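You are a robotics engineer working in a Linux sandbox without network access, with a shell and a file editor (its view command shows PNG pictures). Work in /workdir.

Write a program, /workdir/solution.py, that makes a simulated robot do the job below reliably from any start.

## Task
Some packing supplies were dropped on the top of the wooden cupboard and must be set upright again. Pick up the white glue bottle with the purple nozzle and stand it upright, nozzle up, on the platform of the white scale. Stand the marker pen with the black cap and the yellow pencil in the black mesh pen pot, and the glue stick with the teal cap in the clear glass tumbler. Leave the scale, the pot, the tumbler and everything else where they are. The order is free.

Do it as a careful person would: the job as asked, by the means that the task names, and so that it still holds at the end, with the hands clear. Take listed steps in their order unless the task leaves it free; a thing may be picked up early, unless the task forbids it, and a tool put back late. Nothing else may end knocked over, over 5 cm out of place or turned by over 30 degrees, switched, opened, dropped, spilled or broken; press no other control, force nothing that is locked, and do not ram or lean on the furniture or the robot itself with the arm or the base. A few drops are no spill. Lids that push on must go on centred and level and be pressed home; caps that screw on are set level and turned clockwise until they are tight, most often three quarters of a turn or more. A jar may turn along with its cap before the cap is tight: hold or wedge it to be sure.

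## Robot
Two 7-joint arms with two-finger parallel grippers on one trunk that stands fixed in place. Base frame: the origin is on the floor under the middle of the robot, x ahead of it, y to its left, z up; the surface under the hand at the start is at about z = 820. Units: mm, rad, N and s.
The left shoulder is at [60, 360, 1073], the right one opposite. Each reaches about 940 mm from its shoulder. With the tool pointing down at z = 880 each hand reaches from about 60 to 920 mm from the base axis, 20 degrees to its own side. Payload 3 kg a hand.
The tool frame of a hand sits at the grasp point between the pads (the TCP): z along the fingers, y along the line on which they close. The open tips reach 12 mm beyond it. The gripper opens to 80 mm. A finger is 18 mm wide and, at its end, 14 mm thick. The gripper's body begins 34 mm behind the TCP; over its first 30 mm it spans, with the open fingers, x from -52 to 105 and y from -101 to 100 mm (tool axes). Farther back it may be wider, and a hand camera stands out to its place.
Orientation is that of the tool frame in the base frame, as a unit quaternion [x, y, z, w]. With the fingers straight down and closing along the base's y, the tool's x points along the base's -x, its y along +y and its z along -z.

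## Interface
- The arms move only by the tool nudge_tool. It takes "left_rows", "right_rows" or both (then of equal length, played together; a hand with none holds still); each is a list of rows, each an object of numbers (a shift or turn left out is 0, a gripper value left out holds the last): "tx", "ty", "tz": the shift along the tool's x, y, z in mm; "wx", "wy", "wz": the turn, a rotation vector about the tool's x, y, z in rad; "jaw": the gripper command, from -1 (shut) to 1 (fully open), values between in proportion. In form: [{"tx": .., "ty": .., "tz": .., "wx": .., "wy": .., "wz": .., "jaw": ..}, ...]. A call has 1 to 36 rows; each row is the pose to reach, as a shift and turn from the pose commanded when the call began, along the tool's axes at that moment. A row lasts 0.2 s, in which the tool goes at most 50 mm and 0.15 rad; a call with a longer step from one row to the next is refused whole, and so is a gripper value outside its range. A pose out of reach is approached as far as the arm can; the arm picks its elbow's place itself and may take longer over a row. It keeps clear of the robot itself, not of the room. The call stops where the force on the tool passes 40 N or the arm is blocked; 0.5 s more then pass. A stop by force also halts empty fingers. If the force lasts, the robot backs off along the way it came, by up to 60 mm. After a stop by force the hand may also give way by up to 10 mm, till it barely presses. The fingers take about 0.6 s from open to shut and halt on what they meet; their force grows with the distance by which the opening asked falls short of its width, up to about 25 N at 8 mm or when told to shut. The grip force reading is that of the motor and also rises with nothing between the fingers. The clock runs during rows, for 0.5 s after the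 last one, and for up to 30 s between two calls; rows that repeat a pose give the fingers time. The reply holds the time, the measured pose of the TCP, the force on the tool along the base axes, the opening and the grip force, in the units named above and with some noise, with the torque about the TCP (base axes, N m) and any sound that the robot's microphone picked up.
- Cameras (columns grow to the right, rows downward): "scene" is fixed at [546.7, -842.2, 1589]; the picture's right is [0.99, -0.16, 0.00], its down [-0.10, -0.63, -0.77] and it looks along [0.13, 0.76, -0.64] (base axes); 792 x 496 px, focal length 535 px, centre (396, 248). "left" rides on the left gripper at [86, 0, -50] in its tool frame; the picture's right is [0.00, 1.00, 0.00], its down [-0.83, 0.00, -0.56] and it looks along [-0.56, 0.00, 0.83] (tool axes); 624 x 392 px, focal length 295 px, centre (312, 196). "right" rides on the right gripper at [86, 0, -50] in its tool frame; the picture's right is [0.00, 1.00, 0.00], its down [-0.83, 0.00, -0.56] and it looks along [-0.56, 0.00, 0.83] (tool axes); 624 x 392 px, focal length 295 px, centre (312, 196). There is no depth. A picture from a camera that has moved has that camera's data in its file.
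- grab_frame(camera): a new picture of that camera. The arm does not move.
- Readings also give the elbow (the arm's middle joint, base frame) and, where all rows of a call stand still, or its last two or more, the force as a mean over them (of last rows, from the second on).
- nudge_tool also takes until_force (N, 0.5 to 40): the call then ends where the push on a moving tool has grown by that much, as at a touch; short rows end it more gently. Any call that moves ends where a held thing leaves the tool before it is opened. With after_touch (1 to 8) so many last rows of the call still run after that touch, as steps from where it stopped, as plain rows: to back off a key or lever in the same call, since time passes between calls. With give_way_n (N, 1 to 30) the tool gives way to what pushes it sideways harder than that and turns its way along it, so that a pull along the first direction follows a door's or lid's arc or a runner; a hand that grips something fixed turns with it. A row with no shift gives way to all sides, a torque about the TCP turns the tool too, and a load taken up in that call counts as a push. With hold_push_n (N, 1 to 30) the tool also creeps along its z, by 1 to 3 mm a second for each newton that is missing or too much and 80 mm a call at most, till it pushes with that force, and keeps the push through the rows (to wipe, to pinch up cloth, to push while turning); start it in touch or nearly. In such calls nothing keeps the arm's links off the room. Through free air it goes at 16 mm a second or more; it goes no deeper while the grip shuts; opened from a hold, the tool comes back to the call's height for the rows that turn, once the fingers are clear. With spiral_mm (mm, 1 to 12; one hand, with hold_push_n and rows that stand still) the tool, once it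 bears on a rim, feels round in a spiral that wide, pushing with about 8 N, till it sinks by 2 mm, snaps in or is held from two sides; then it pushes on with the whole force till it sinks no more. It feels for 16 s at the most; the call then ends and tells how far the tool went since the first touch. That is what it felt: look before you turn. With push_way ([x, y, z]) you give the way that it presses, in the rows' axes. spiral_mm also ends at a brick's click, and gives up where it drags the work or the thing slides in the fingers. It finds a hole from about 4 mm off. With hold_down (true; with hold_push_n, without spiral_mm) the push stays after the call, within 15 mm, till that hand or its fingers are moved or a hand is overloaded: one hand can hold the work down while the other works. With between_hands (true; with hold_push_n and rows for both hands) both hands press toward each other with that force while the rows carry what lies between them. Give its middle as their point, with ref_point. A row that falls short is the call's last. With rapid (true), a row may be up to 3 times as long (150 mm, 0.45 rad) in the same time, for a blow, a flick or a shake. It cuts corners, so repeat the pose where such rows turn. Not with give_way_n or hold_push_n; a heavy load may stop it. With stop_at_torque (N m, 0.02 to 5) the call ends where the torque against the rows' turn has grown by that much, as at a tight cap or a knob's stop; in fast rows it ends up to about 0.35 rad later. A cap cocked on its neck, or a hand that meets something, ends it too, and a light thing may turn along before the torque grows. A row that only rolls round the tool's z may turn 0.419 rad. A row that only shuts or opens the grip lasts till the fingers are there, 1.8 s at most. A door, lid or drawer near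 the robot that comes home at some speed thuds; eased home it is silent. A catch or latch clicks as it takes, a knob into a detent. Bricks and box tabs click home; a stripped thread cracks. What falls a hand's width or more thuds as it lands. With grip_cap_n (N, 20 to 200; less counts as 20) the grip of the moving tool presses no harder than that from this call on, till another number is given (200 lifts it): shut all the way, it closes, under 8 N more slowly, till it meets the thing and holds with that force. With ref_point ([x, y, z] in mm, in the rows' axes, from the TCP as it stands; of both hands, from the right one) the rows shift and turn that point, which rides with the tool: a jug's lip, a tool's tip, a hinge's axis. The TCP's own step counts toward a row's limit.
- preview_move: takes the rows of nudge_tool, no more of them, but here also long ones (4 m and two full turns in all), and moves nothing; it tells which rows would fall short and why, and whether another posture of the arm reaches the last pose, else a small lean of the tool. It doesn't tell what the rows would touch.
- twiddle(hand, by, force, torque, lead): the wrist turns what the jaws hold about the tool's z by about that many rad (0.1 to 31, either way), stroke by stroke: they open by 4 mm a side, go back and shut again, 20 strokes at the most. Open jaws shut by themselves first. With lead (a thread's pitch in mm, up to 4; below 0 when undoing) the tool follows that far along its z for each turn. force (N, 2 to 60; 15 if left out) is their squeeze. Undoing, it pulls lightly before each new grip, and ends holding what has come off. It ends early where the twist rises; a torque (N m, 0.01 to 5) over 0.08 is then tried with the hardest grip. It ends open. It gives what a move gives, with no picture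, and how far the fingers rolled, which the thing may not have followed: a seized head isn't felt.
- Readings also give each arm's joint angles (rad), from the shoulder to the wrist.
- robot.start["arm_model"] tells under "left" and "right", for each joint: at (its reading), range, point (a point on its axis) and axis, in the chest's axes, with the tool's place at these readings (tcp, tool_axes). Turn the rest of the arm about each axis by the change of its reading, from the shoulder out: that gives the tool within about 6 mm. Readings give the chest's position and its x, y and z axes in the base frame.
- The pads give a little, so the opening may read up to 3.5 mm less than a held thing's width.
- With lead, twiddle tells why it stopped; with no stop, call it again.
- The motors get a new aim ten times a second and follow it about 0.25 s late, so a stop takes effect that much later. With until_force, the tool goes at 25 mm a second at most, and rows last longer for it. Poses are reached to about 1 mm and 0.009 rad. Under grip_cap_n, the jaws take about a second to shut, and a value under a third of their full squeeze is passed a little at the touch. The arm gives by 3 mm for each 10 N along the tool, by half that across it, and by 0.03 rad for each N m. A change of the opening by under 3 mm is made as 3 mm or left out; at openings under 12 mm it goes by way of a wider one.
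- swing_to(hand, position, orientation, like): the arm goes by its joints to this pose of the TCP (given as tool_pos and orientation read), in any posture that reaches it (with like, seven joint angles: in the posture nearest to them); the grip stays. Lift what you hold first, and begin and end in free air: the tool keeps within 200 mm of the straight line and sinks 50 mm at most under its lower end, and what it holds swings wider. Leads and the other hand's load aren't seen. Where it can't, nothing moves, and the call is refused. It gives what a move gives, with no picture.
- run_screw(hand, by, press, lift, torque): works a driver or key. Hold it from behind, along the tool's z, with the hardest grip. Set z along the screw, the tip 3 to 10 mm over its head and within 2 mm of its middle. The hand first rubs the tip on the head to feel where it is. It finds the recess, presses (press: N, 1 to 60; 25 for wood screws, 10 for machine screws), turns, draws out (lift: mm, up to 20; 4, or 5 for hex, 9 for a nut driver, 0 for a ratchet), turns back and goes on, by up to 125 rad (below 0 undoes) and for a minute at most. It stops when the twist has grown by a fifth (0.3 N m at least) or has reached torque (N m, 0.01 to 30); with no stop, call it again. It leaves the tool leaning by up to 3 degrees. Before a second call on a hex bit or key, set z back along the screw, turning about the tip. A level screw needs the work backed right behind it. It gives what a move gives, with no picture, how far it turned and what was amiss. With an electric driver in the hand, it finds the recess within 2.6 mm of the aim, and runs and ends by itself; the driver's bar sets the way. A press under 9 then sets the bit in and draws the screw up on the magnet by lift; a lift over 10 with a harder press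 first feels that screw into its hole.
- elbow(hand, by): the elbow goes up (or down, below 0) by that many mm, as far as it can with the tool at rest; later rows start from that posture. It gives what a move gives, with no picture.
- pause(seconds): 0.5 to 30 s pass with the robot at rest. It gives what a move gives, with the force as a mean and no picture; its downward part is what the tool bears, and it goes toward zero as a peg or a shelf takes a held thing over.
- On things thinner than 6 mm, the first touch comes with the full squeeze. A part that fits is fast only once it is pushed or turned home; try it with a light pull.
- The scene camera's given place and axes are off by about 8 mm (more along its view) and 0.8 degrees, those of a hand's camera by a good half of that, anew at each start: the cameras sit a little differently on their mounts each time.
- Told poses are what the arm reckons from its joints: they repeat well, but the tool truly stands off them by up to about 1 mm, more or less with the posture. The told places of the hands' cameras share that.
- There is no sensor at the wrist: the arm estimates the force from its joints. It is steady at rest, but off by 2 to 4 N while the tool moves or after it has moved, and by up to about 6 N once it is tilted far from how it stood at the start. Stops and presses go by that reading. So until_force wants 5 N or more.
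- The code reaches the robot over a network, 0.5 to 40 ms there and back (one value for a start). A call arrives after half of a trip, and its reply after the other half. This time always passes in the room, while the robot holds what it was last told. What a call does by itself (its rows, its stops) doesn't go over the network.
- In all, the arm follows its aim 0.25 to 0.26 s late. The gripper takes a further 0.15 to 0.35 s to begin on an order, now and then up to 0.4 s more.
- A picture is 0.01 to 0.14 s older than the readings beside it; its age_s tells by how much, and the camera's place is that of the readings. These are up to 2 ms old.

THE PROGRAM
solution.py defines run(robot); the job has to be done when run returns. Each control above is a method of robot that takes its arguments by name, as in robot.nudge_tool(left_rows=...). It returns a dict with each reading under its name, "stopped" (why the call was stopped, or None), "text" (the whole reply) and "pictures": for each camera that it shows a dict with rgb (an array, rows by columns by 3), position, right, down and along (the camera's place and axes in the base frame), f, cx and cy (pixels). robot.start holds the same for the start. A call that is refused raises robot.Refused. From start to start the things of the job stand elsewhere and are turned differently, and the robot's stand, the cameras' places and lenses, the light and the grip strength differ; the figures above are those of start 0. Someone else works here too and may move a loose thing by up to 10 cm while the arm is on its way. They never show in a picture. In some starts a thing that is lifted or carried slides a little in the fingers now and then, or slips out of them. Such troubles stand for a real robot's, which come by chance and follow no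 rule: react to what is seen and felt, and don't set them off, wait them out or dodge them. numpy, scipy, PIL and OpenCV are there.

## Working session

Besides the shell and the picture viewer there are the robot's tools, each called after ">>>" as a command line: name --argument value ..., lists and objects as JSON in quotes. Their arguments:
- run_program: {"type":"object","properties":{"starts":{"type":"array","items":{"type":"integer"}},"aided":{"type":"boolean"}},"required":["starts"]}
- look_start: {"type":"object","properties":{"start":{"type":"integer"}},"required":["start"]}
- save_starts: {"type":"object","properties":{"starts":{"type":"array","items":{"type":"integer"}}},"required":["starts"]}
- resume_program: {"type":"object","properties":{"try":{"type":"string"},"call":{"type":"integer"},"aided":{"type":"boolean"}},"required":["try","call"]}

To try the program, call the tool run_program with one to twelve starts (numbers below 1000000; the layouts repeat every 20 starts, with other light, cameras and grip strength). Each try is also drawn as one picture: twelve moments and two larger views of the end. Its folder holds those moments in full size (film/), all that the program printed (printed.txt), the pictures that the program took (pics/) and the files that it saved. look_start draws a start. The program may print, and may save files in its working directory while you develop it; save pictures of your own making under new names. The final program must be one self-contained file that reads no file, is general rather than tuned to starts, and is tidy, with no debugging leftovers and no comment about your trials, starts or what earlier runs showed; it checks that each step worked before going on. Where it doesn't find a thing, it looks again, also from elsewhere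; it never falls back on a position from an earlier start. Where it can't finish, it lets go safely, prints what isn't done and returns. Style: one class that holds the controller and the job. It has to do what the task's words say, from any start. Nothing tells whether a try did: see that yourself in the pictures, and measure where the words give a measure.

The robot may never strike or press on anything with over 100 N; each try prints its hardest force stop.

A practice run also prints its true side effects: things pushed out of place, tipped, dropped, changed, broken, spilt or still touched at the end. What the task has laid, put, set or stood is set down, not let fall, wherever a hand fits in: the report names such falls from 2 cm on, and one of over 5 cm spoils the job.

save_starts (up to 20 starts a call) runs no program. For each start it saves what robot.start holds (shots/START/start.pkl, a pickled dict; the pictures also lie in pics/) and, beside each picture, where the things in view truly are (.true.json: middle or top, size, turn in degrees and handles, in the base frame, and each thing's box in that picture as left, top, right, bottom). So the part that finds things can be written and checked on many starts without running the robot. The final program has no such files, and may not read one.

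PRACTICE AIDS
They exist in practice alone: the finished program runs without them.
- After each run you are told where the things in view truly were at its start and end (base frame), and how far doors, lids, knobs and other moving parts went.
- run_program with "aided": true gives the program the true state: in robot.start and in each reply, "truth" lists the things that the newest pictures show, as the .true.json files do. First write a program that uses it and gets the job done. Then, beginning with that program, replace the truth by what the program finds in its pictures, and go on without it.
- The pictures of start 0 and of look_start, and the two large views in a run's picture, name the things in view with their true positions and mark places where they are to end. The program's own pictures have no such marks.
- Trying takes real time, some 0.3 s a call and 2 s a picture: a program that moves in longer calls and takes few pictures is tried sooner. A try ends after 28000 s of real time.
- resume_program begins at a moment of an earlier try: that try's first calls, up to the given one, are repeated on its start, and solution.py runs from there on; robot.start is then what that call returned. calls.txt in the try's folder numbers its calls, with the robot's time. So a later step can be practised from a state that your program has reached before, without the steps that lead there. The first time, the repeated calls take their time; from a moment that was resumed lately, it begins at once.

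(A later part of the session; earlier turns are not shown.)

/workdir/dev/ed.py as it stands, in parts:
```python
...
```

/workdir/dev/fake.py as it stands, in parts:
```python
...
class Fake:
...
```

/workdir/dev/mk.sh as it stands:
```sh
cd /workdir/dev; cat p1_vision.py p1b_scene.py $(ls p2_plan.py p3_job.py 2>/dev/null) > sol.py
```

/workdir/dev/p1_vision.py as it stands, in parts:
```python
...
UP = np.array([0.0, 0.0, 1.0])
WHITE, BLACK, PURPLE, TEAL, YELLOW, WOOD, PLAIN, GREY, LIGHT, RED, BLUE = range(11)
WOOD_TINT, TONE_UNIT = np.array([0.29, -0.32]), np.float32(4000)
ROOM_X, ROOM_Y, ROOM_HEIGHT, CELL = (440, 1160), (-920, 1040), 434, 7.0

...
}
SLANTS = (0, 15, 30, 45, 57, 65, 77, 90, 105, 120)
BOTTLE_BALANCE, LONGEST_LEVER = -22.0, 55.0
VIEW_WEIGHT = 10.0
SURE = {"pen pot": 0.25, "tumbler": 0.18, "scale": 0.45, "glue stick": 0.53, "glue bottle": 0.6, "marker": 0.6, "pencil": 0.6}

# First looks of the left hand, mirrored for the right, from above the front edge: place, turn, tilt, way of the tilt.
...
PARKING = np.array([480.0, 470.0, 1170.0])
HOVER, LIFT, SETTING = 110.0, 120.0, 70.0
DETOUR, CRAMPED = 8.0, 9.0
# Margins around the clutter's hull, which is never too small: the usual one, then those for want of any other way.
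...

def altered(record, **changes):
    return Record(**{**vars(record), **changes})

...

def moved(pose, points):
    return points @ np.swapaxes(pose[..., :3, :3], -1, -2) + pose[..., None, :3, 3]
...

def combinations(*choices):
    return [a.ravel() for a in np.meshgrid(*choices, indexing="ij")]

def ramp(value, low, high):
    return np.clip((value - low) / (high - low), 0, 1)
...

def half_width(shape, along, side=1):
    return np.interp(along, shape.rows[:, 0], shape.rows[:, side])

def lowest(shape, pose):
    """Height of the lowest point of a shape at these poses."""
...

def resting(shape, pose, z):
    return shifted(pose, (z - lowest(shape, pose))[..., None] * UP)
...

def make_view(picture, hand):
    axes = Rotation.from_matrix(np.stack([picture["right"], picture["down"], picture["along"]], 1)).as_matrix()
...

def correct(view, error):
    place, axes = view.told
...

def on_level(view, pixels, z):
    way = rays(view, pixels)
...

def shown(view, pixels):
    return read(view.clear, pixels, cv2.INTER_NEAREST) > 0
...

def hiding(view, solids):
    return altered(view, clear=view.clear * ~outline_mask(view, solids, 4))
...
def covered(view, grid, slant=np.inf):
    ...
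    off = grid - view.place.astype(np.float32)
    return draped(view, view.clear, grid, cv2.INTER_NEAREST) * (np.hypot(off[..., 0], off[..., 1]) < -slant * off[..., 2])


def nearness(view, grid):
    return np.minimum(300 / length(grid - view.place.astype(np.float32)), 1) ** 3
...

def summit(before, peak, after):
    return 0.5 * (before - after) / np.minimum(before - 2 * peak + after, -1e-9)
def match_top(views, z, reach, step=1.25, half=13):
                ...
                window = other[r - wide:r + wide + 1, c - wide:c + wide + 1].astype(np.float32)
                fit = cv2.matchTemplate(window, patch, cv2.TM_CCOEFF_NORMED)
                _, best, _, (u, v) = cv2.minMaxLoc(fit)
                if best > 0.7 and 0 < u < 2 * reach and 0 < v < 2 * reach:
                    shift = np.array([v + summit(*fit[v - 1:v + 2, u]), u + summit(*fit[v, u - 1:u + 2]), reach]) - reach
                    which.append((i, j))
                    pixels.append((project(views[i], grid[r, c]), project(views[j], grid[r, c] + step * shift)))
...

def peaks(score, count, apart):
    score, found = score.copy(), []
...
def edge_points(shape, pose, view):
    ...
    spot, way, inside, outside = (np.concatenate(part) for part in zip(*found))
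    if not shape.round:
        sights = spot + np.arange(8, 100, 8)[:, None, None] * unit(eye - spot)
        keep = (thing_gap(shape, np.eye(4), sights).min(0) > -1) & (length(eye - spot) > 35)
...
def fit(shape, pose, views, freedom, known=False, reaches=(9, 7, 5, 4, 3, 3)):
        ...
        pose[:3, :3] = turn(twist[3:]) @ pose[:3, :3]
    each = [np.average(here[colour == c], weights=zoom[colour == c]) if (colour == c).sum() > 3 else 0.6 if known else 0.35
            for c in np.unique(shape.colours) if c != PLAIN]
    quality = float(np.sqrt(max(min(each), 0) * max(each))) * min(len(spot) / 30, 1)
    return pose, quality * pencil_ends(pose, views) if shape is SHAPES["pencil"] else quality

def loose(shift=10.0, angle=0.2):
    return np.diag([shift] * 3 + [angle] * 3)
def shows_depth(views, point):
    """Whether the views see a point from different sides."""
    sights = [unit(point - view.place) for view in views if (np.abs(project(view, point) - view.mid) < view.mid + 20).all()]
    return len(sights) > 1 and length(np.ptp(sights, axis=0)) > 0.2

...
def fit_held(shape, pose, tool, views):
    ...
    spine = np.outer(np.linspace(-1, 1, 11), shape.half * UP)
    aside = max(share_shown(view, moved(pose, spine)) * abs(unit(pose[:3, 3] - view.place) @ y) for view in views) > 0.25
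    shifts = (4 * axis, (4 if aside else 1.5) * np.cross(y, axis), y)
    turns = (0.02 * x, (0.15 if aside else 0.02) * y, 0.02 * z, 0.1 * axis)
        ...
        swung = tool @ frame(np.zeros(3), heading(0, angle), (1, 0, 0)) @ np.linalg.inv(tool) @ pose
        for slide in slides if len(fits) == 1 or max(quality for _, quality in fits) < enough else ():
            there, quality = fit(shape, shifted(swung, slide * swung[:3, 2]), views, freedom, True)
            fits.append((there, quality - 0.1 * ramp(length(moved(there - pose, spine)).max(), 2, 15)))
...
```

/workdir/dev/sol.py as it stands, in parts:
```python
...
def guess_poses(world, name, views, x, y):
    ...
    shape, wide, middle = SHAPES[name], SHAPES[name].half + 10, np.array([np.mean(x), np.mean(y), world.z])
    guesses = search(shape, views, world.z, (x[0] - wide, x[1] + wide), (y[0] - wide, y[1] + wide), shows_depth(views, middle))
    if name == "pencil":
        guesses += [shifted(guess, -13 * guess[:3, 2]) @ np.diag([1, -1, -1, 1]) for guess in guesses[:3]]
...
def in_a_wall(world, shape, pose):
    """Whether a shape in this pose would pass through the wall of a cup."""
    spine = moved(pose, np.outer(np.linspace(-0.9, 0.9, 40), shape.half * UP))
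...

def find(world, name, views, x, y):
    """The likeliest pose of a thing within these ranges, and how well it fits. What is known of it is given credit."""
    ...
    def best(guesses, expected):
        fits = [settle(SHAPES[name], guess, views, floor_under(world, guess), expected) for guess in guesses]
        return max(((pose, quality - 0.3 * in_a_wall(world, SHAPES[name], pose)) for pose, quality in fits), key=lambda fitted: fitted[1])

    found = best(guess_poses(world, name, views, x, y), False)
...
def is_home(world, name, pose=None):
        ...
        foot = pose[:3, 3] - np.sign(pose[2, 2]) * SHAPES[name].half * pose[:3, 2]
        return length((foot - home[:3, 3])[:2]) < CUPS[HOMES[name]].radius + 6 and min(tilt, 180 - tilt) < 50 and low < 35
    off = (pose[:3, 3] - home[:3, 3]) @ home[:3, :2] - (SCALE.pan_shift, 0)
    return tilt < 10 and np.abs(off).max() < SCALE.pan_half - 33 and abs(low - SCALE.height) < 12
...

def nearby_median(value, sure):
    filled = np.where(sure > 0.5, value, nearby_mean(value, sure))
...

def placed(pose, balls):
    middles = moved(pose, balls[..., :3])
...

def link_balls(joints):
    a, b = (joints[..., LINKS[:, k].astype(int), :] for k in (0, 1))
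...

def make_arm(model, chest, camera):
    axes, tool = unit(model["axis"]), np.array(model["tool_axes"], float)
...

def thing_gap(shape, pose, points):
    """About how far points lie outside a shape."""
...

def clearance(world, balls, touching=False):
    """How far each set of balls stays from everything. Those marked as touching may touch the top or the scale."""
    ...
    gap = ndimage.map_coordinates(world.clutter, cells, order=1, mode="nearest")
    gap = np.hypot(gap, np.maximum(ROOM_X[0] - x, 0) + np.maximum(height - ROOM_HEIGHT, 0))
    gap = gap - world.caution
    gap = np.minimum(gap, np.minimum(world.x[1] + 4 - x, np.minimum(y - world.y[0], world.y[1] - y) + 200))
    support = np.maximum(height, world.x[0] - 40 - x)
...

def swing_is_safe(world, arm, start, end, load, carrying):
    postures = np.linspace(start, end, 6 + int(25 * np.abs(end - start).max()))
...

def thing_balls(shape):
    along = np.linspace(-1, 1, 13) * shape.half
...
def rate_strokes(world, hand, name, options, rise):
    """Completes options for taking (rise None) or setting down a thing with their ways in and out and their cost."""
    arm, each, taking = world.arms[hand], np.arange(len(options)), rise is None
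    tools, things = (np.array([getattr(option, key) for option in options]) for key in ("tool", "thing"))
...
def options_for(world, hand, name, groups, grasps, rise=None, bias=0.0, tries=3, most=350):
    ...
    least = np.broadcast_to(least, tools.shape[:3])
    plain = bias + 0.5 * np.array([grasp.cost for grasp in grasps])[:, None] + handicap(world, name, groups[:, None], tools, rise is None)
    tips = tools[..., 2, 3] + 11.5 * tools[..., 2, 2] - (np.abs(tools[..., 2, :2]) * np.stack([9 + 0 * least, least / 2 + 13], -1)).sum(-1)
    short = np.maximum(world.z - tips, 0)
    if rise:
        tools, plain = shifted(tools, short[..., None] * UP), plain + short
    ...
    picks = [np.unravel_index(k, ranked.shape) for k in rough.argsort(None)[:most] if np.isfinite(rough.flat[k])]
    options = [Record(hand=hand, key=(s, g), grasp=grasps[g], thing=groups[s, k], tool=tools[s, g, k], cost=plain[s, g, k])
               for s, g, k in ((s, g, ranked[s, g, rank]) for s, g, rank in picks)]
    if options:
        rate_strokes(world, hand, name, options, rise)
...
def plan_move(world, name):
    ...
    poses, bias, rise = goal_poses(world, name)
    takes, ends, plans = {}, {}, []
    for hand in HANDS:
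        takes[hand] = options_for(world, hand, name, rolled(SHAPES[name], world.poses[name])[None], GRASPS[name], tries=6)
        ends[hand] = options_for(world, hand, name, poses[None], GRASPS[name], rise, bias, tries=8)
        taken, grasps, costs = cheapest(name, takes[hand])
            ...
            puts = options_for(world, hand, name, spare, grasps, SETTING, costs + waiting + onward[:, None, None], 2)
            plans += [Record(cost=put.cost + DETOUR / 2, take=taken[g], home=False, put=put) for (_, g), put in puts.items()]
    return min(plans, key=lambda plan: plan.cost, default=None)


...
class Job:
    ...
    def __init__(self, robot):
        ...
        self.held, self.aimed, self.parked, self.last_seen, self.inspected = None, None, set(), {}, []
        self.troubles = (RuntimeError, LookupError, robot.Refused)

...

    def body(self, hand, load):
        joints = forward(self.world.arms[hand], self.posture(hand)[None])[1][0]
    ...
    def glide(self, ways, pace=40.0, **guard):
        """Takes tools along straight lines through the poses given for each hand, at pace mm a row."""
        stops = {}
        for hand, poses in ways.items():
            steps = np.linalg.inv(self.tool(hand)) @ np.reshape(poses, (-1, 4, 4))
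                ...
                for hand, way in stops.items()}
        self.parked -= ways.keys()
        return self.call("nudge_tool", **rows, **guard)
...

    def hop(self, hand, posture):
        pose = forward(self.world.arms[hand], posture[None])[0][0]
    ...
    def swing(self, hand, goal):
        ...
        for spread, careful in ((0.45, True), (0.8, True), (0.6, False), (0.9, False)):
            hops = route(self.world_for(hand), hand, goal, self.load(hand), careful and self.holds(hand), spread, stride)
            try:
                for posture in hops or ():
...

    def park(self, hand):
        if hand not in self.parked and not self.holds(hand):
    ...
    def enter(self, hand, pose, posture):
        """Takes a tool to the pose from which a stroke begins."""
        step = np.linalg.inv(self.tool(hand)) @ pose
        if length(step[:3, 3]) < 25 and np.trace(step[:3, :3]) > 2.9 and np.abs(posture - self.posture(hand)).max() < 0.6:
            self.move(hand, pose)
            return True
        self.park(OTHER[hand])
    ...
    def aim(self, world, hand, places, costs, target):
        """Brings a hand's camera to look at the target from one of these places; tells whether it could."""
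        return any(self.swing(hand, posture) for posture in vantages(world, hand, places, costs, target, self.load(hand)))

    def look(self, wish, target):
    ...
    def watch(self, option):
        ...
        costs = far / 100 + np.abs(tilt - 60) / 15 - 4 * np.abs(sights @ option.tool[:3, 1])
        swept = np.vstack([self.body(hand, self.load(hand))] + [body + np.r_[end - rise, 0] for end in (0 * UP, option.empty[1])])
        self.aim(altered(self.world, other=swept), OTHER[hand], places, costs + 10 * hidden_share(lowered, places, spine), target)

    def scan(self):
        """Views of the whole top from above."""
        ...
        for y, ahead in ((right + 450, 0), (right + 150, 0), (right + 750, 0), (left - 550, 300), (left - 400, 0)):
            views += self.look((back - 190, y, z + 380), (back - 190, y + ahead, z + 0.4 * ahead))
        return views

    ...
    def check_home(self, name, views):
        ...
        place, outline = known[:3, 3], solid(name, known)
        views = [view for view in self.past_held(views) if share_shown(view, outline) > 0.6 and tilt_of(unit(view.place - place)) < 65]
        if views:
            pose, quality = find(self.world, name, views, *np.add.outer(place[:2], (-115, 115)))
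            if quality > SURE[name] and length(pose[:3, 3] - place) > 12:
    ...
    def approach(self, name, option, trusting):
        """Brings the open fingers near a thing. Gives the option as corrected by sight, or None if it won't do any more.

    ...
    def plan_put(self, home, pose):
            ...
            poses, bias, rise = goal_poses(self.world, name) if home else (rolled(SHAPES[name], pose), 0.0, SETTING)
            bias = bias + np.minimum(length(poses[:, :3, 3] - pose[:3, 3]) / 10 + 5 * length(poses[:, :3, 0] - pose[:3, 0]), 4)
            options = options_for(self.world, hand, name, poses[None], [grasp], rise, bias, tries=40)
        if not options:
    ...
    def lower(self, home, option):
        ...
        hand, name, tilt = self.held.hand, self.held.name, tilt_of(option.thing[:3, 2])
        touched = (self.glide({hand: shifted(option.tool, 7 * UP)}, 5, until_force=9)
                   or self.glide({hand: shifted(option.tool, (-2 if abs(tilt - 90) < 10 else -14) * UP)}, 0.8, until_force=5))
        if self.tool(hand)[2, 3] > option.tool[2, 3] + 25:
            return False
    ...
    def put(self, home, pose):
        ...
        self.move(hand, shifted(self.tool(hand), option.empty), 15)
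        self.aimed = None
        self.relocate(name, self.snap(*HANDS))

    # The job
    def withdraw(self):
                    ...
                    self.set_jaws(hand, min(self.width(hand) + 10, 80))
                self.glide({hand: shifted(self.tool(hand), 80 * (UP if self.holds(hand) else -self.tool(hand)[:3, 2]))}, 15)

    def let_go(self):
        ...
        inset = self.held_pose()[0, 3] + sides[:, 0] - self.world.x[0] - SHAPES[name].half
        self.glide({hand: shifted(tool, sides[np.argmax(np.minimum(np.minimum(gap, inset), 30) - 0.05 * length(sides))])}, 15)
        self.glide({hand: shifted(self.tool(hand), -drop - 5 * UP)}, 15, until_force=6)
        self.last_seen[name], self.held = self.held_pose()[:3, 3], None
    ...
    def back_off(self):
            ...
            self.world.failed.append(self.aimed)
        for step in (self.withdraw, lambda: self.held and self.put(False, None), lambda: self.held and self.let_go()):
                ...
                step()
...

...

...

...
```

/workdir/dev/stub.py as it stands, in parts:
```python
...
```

```bash
cd /workdir/dev; cp p1_vision.py p1b_scene.py p2_plan.py p3_job.py bak/; python - <<'E'
from ed import *
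import re
def doc(f,head,text):
    s=open(f).read(); i=s.index(head); assert s.count(head)==1,head
    j=s.index(':\n',i)+2; ind=' '*(i-s.rfind('\n',0,i)-1+4)
    open(f,'w').write(s[:j]+f'{ind}"""{text}"""\n'+s[j:])
f='p1_vision.py'
s=open(f).read()
open(f,'w').write('''"""Stands the glue bottle on the scale, the marker and the pencil in the pen pot and the glue stick in the tumbler.

The hand cameras survey the cupboard's top. They are calibrated on its grain, the things of the job are found by their
colours and outlines, and whatever else stands there is mapped as clutter to keep clear of. Each thing is then taken
with a grasp that also suits its home, if need be by way of a free spot, lowered till it touches and let go. It is
looked at before it is gripped, while it is held and after it is let go, and a step that fails is planned anew.

Lengths are in mm and poses are 4x4 matrices in the base frame. A thing's z axis runs from its foot to its head.
"world" is what is known so far: the top's height and ranges (z, x, y), the things' poses, the distance to the clutter,
the arms and their postures. A "view" is a picture with its camera's pose; a thing's "home" is where it is to stand.
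"""
'''+s)
sub(f,'''SURE = {"pen pot": 0.25, "tumbler": 0.18, "scale": 0.45, "glue stick": 0.53, "glue bottle": 0.6, "marker": 0.6, "pencil": 0.6}
''','''
# How well a thing has to fit to count as found, and how much weight one view may have in a fit.
SURE = {"pen pot": 0.25, "tumbler": 0.18, "scale": 0.45,
        "glue stick": 0.53, "glue bottle": 0.6, "marker": 0.6, "pencil": 0.6}
VIEW_WEIGHT = 10.0
''')
sub(f,'''SLANTS = (0, 15, 30, 45, 57, 65, 77, 90, 105, 120)
BOTTLE_BALANCE, LONGEST_LEVER = -22.0, 55.0
VIEW_WEIGHT = 10.0
''','''# Angles between the fingers and the thing's axis.
SLANTS = (0, 15, 30, 45, 57, 65, 77, 90, 105, 120)
# Where along its axis the bottle's weight acts, and how far from there the pads can hold it level.
BOTTLE_BALANCE, LONGEST_LEVER = -22.0, 55.0
''')
sub(f,'''WHITE, BLACK, PURPLE''','''
# The layers of a view's tones: colour classes, then light and tint. Tints are logarithms of red and blue over green.
WHITE, BLACK, PURPLE''')
sub(f,'''ROOM_X, ROOM_Y, ROOM_HEIGHT''','''# The space ahead of the robot that is mapped, and the size of its cells.
ROOM_X, ROOM_Y, ROOM_HEIGHT''')
sub(f,'''HOVER, LIFT, SETTING = 110.0, 120.0, 70.0
DETOUR, CRAMPED''','''# Lengths of the strokes toward a thing, up with it and down with it.
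HOVER, LIFT, SETTING = 110.0, 120.0, 70.0
# The costs of a move from which another way is sought: by a second grasp, and by a closer look at the clutter.
DETOUR, CRAMPED''')
sub(f,'''    return draped(view, view.clear, grid, cv2.INTER_NEAREST) * (np.hypot(off[..., 0], off[..., 1]) < -slant * off[..., 2])
''','''    steep = np.hypot(off[..., 0], off[..., 1]) < -slant * off[..., 2]
    return draped(view, view.clear, grid, cv2.INTER_NEAREST) * steep
''')
sub(f,'''                    shift = np.array([v + summit(*fit[v - 1:v + 2, u]), u + summit(*fit[v, u - 1:u + 2]), reach]) - reach
''','''                    down, right = v + summit(*match[v - 1:v + 2, u]), u + summit(*match[v, u - 1:u + 2])
                    shift = np.array([down - reach, right - reach, 0])
''')
sub(f,'''                fit = cv2.matchTemplate(window, patch, cv2.TM_CCOEFF_NORMED)
                _, best, _, (u, v) = cv2.minMaxLoc(fit)
''','''                match = cv2.matchTemplate(window, patch, cv2.TM_CCOEFF_NORMED)
                _, best, _, (u, v) = cv2.minMaxLoc(match)
''')
sub(f,'''    each = [np.average(here[colour == c], weights=zoom[colour == c]) if (colour == c).sum() > 3 else 0.6 if known else 0.35
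            for c in np.unique(shape.colours) if c != PLAIN]
''','''    unseen, parts = 0.6 if known else 0.35, [colour == c for c in np.unique(shape.colours) if c != PLAIN]
    each = [np.average(here[part], weights=zoom[part]) if part.sum() > 3 else unseen for part in parts]
''')
sub(f,'''    sights = [unit(point - view.place) for view in views if (np.abs(project(view, point) - view.mid) < view.mid + 20).all()]
''','''    views = [view for view in views if (np.abs(project(view, point) - view.mid) < view.mid + 20).all()]
    sights = [unit(point - view.place) for view in views]
''')
sub(f,'''    aside = max(share_shown(view, moved(pose, spine)) * abs(unit(pose[:3, 3] - view.place) @ y) for view in views) > 0.25
''','''    aside = any(share_shown(view, moved(pose, spine)) * abs(unit(pose[:3, 3] - view.place) @ y) > 0.25
                for view in views)
''')
sub(f,'''        for slide in slides if len(fits) == 1 or max(quality for _, quality in fits) < enough else ():
''','''        if len(fits) > 1 and max(quality for _, quality in fits) >= enough:
            continue
        for slide in slides:
''')
for h,t in [('def altered(','A copy of a record with some fields changed.'),('def moved(','Points given in a pose\'s frame, in the frame that holds the pose.'),
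  ('def combinations(','Every combination of these choices, as one array for each.'),('def ramp(','0 at low, 1 at high, in proportion between them.'),
  ('def half_width(','Half the width (side 1) or thickness (side 2) of a shape at that place along its axis.'),
  ('def resting(','These poses, raised or lowered so that the shape rests at height z.'),
  ('def make_view(','A view from a hand\'s camera; clear marks the pixels that count.'),
  ('def correct(','Sets a view\'s camera to its told pose plus this shift and turn.'),
  ('def on_level(','The points at height z that these pixels show.'),
  ('def hiding(','A view without the pixels that these solids cover.'),
  ('def nearness(','How much a view counts at each point of a grid.'),
  ('def summit(','Where between three samples their parabola has its top.'),
  ('def peaks(','Rows and columns of the highest scores that lie apart.'),
  ('def loose(','The freedom of a fit in which a thing may be off every way.'),
  ('def shown(','Which of these pixels lie in the clear part of a view.')]: doc(f,h,t)
# thing_gap belongs to the shapes
s2=open('p2_plan.py').read(); i=s2.index('def thing_gap('); j=s2.index('def clearance(')
tg=s2[i:j]; open('p2_plan.py','w').write(s2[:i]+s2[j:])
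sub(f,'def lowest(',tg+'def lowest(')
sub(f,'''    if not shape.round:
        sights = spot''','''    if not shape.round:  # The bottle's cap may hide its body.
        sights = spot''')

f='p1b_scene.py'
sub(f,'''    guesses = search(shape, views, world.z, (x[0] - wide, x[1] + wide), (y[0] - wide, y[1] + wide), shows_depth(views, middle))
''','''    x, y = (x[0] - wide, x[1] + wide), (y[0] - wide, y[1] + wide)
    guesses = search(shape, views, world.z, x, y, shows_depth(views, middle))
''')
between(f,'''    """Whether a shape in this pose would pass''','def find(','''    """Whether a shape that lies in this pose would pass through the wall of a cup."""
    spine = moved(pose, np.outer(np.linspace(-0.9, 0.9, 40), shape.half * UP))
    spine = spine[spine[:, 2] < world.z + 50, :2]
    gaps = [length(spine - world.poses[cup][:2, 3]) - CUPS[cup].radius for cup in CUPS.keys() & world.poses.keys()]
    return tilt_of(pose[:3, 2]) > 60 and (np.abs(gaps) < 2).any()


''')
sub(f,'''        return max(((pose, quality - 0.3 * in_a_wall(world, SHAPES[name], pose)) for pose, quality in fits), key=lambda fitted: fitted[1])
''','''        fits = [(pose, quality - 0.3 * in_a_wall(world, SHAPES[name], pose)) for pose, quality in fits]
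        return max(fits, key=lambda fitted: fitted[1])
''')
sub(f,'''        return length((foot - home[:3, 3])[:2]) < CUPS[HOMES[name]].radius + 6 and min(tilt, 180 - tilt) < 50 and low < 35
''','''        inside = length((foot - home[:3, 3])[:2]) < CUPS[HOMES[name]].radius + 6
        return inside and min(tilt, 180 - tilt) < 50 and low < 35
''')
doc(f,'def nearby_median(','At each pixel the median of value nearby, taken from the sure pixels.')

f='p2_plan.py'
sub(f,'''    plain = bias + 0.5 * np.array([grasp.cost for grasp in grasps])[:, None] + handicap(world, name, groups[:, None], tools, rise is None)
    tips = tools[..., 2, 3] + 11.5 * tools[..., 2, 2] - (np.abs(tools[..., 2, :2]) * np.stack([9 + 0 * least, least / 2 + 13], -1)).sum(-1)
    short = np.maximum(world.z - tips, 0)
''','''    plain = handicap(world, name, groups[:, None], tools, rise is None) + bias
    plain += 0.5 * np.array([grasp.cost for grasp in grasps])[:, None]
    x, y, z, height = np.moveaxis(tools[..., 2, :], -1, 0)
    tips = height + 11.5 * z - 9 * np.abs(x) - (least / 2 + 13) * np.abs(y)
    short = np.maximum(world.z - tips, 0)
''')
sub(f,'''    options = [Record(hand=hand, key=(s, g), grasp=grasps[g], thing=groups[s, k], tool=tools[s, g, k], cost=plain[s, g, k])
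               for s, g, k in ((s, g, ranked[s, g, rank]) for s, g, rank in picks)]
''','''    options = [Record(hand=hand, key=(s, g), grasp=grasps[g], thing=groups[s, k], tool=tools[s, g, k],
                      cost=plain[s, g, k]) for s, g, k in ((s, g, ranked[s, g, rank]) for s, g, rank in picks)]
''')
sub(f,'''    takes, ends, plans = {}, {}, []
    for hand in HANDS:
        takes[hand] = options_for(world, hand, name, rolled(SHAPES[name], world.poses[name])[None], GRASPS[name], tries=6)
''','''    present, takes, ends, plans = rolled(SHAPES[name], world.poses[name]), {}, {}, []
    for hand in HANDS:
        takes[hand] = options_for(world, hand, name, present[None], GRASPS[name], tries=6)
''')
sub(f,'''            plans += [Record(cost=put.cost + DETOUR / 2, take=taken[g], home=False, put=put) for (_, g), put in puts.items()]
''','''            plans += [Record(cost=put.cost + DETOUR / 2, take=taken[g], home=False, put=put)
                      for (_, g), put in puts.items()]
''')
sub(f,'''    gap = np.hypot(gap, np.maximum(ROOM_X[0] - x, 0) + np.maximum(height - ROOM_HEIGHT, 0))
    gap = gap - world.caution
''','''    gap = np.hypot(gap, np.maximum(ROOM_X[0] - x, 0) + np.maximum(height - ROOM_HEIGHT, 0)) - world.caution
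''')
for h,t in [('def placed(','Balls given in a pose\'s frame, in the frame that holds the pose.'),('def link_balls(','The balls along an arm whose joints are at these places.'),
  ('def make_arm(','An arm\'s kinematics in the base frame; camera is the pose of its camera in the tool frame.'),
  ('def swing_is_safe(','Whether an arm keeps clear and near the straight line while it swings from one posture to another.'),
  ('def thing_balls(','Balls that fill a shape.')]: doc(f,h,t)
sub(f,'''    """Completes options for taking (rise None) or setting down a thing with their ways in and out and their cost."""
''','''    """Completes options for taking (rise None) or setting down a thing, and adds to their cost.

    Each gets the jaws' opening, the ways of the empty and of the loaded hand, and the posture in which to enter."""
''')

f='p3_job.py'
between(f,'''        stops = {}
''','''        self.parked -= ways''','''        stops, rows = {}, {}
        for hand, poses in ways.items():
            steps = np.linalg.inv(self.tool(hand)) @ np.reshape(poses, (-1, 4, 4))
            turns = Rotation.from_matrix(steps[:, :3, :3]).as_rotvec()
            stops[hand] = np.vstack([np.zeros(6), np.c_[steps[:, :3, 3], turns]])
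        legs = np.diff(list(stops.values()), axis=1)
        counts = np.maximum(length(legs[..., :3]) / pace, length(legs[..., 3:]) / 0.12).max(0).astype(int) + 1
        for hand, way in stops.items():
            line = np.vstack([np.linspace(a, b, count + 1)[1:] for a, b, count in zip(way, way[1:], counts)])
            rows[f"{hand}_rows"] = [dict(zip(("tx", "ty", "tz", "wx", "wy", "wz"), row)) for row in line.tolist()]
''')
sub(f,'''            hops = route(self.world_for(hand), hand, goal, self.load(hand), careful and self.holds(hand), spread, stride)
''','''            carrying = careful and self.holds(hand)
            hops = route(self.world_for(hand), hand, goal, self.load(hand), carrying, spread, stride)
''')
between(f,'''        """Takes a tool to the pose from which''','''            self.move(hand, pose)
''','''        """Takes a tool to the pose from which a stroke begins; tells whether it was nearly there already."""
        step = np.linalg.inv(self.tool(hand)) @ pose
        near = length(step[:3, 3]) < 25 and np.trace(step[:3, :3]) > 2.9
        if near and np.abs(posture - self.posture(hand)).max() < 0.6:
''')
sub(f,'''        return any(self.swing(hand, posture) for posture in vantages(world, hand, places, costs, target, self.load(hand)))
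''','''        postures = vantages(world, hand, places, costs, target, self.load(hand))
        return any(self.swing(hand, posture) for posture in postures)
''')
between(f,'''        swept = np.vstack(''','''    def scan(''','''        costs += 10 * hidden_share(lowered, places, spine)
        swept = [body + np.r_[end - rise, 0] for end in (0 * UP, option.empty[1])] + [self.body(hand, self.load(hand))]
        self.aim(altered(self.world, other=np.vstack(swept)), OTHER[hand], places, costs, target)

''')
sub(f,'''            views += self.look((back - 190, y, z + 380), (back - 190, y + ahead, z + 0.4 * ahead))
''','''            with suppress(*self.troubles):
                views += self.look((back - 190, y, z + 380), (back - 190, y + ahead, z + 0.4 * ahead))
''')
sub(f,'''        views = [view for view in self.past_held(views) if share_shown(view, outline) > 0.6 and tilt_of(unit(view.place - place)) < 65]
''','''        views = [view for view in self.past_held(views)
                 if share_shown(view, outline) > 0.6 and tilt_of(unit(view.place - place)) < 65]
''')
sub(f,'''"""Brings the open fingers near a thing. Gives the option as corrected by sight, or None if it won't do any more.''','''"""Brings the open fingers near a thing. Gives the option as corrected by sight, or None if it no longer fits.''')
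sub(f,'''            bias = bias + np.minimum(length(poses[:, :3, 3] - pose[:3, 3]) / 10 + 5 * length(poses[:, :3, 0] - pose[:3, 0]), 4)
''','''            bias += np.minimum(length(poses[:, :3, 3] - pose[:3, 3]) / 10 + 5 * length(poses[:, :3, 0] - pose[:3, 0]), 4)
'''.replace('bias += np.minimum(length(poses[:, :3, 3] - pose[:3, 3]) / 10 + 5 * length(poses[:, :3, 0] - pose[:3, 0]), 4)','''change = length(poses[:, :3, 3] - pose[:3, 3]) / 10 + 5 * length(poses[:, :3, 0] - pose[:3, 0])
            bias += np.minimum(change, 4)'''))
sub(f,'''        touched = (self.glide({hand: shifted(option.tool, 7 * UP)}, 5, until_force=9)
                   or self.glide({hand: shifted(option.tool, (-2 if abs(tilt - 90) < 10 else -14) * UP)}, 0.8, until_force=5))
''','''        beyond = 2 if abs(tilt - 90) < 10 else 14
        touched = (self.glide({hand: shifted(option.tool, 7 * UP)}, 5, until_force=9)
                   or self.glide({hand: shifted(option.tool, -beyond * UP)}, 0.8, until_force=5))
''')
sub(f,'''                self.glide({hand: shifted(self.tool(hand), 80 * (UP if self.holds(hand) else -self.tool(hand)[:3, 2]))}, 15)
''','''                way = UP if self.holds(hand) else -self.tool(hand)[:3, 2]
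                self.glide({hand: shifted(self.tool(hand), 80 * way)}, 15)
''')
sub(f,'''        self.glide({hand: shifted(tool, sides[np.argmax(np.minimum(np.minimum(gap, inset), 30) - 0.05 * length(sides))])}, 15)
''','''        merit = np.minimum(np.minimum(gap, inset), 30) - 0.05 * length(sides)
        self.glide({hand: shifted(tool, sides[merit.argmax()])}, 15)
''')
between(f,'''        for step in (self.withdraw''','''        self.aimed = None

    def plan(''','''        with suppress(*self.troubles):
            self.withdraw()
        with suppress(*self.troubles):
            if self.held:
                self.put(False, None)
        with suppress(*self.troubles):
            if self.held:
                self.let_go()
''')
between(f,'''    def run(self):''','''def run(robot)''','''    def deliver_all(self):
        """Brings all things home, a leaning bottle first, and goes round again for any that isn't seen there."""
        names = list(HOMES)
        if "glue bottle" in self.world.poses and tilt_of(self.world.poses["glue bottle"][:3, 2]) < 75:
            names.sort(key=lambda name: name != "glue bottle")
        for _ in range(3):
            for name in names:
                self.deliver(name)
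            self.review()
            if all(is_home(self.world, name) for name in names):
                return

    def run(self):
        """Does the job, takes the hands clear and tells what isn't done."""
        try:
            self.survey()
            self.deliver_all()
        except self.troubles as trouble:
            print(f"Stopped early: {trouble}.")
            self.back_off()
        for hand in HANDS:
            with suppress(*self.troubles):
                self.park(hand)
        for name, home in HOMES.items():
            if not is_home(self.world, name):
                print(f"Not done: the {name} is not in its place at the {home}.")


''')
sub(f,'(RuntimeError, LookupError, robot.Refused)','(RuntimeError, LookupError, ValueError, robot.Refused)')
for h,t in [('def body(','The balls of an arm and of its load, in the base frame.'),('def hop(','Swings an arm by its joints straight to a posture.'),('def park(','Takes an empty hand out of the way, unless it is there.')]: doc(f,h,t)
E
sh mk.sh; awk 'length>120{print NR":"length}' sol.py; python -c "import sol"; wc -l sol.py; (timeout 500 python fake.py L1 R23 > o1.txt 2>&1 &) ; timeout 500 python fake.py L16 R31 2>&1 | tail -5; sleep 5; tail -5 o1.txt
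```

```text
1826 sol.py
L16 ok 88s aim l [965. 288. 870.] |  stick:l11sc-10 |  stick:r2H | bottle:r11s | bottle:r2H | marker:l2s | marker:r4H | pencil:r3H
R31 ok 59s  stick:l3s |  stick:r4H | bottle:r3s | bottle:l3H | marker:l3s | marker:r3H | pencil:r4H
L1 ok 47s  stick:l2s |  stick:r3H | bottle:r7H | marker:l3H | pencil:r3H
R23 FAIL 78s NONE glue stick [928. 709. 869.] | bottle:r18s | bottle:l4H | marker:l2s | marker:r4H | pencil:r4H | NONE glue stick [927. 708. 869.] | NONE glue stick [927. 708. 869.]
```

```bash
cd /workdir/dev; python - <<'E'
from ed import *
between('p3_job.py','''        try:
            self.survey()''','''        for name, home in HOMES.items():
            if not is_home''','''        try:
            self.survey()
        except self.troubles as trouble:
            print(f"The cupboard could not be surveyed: {trouble}.")
        else:
            self.deliver_all()
            for hand in HANDS:
                with suppress(*self.troubles):
                    self.park(hand)
''')
E
sh mk.sh; python -c "import sol"; cp sol.py /workdir/solution.py; cp sol.py bak/sol_016.py; tail -32 sol.py
```

```text
                    self.relocate(name, views)

    def deliver_all(self):
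        """Brings all things home, a leaning bottle first, and goes round again for any that isn't seen there."""
        names = list(HOMES)
        if "glue bottle" in self.world.poses and tilt_of(self.world.poses["glue bottle"][:3, 2]) < 75:
            names.sort(key=lambda name: name != "glue bottle")
        for _ in range(3):
            for name in names:
                self.deliver(name)
            self.review()
            if all(is_home(self.world, name) for name in names):
                return

    def run(self):
        """Does the job, takes the hands clear and tells what isn't done."""
        try:
            self.survey()
        except self.troubles as trouble:
            print(f"The cupboard could not be surveyed: {trouble}.")
        else:
            self.deliver_all()
            for hand in HANDS:
                with suppress(*self.troubles):
                    self.park(hand)
        for name, home in HOMES.items():
            if not is_home(self.world, name):
                print(f"Not done: the {name} is not in its place at the {home}.")


def run(robot):
    Job(robot).run()
```

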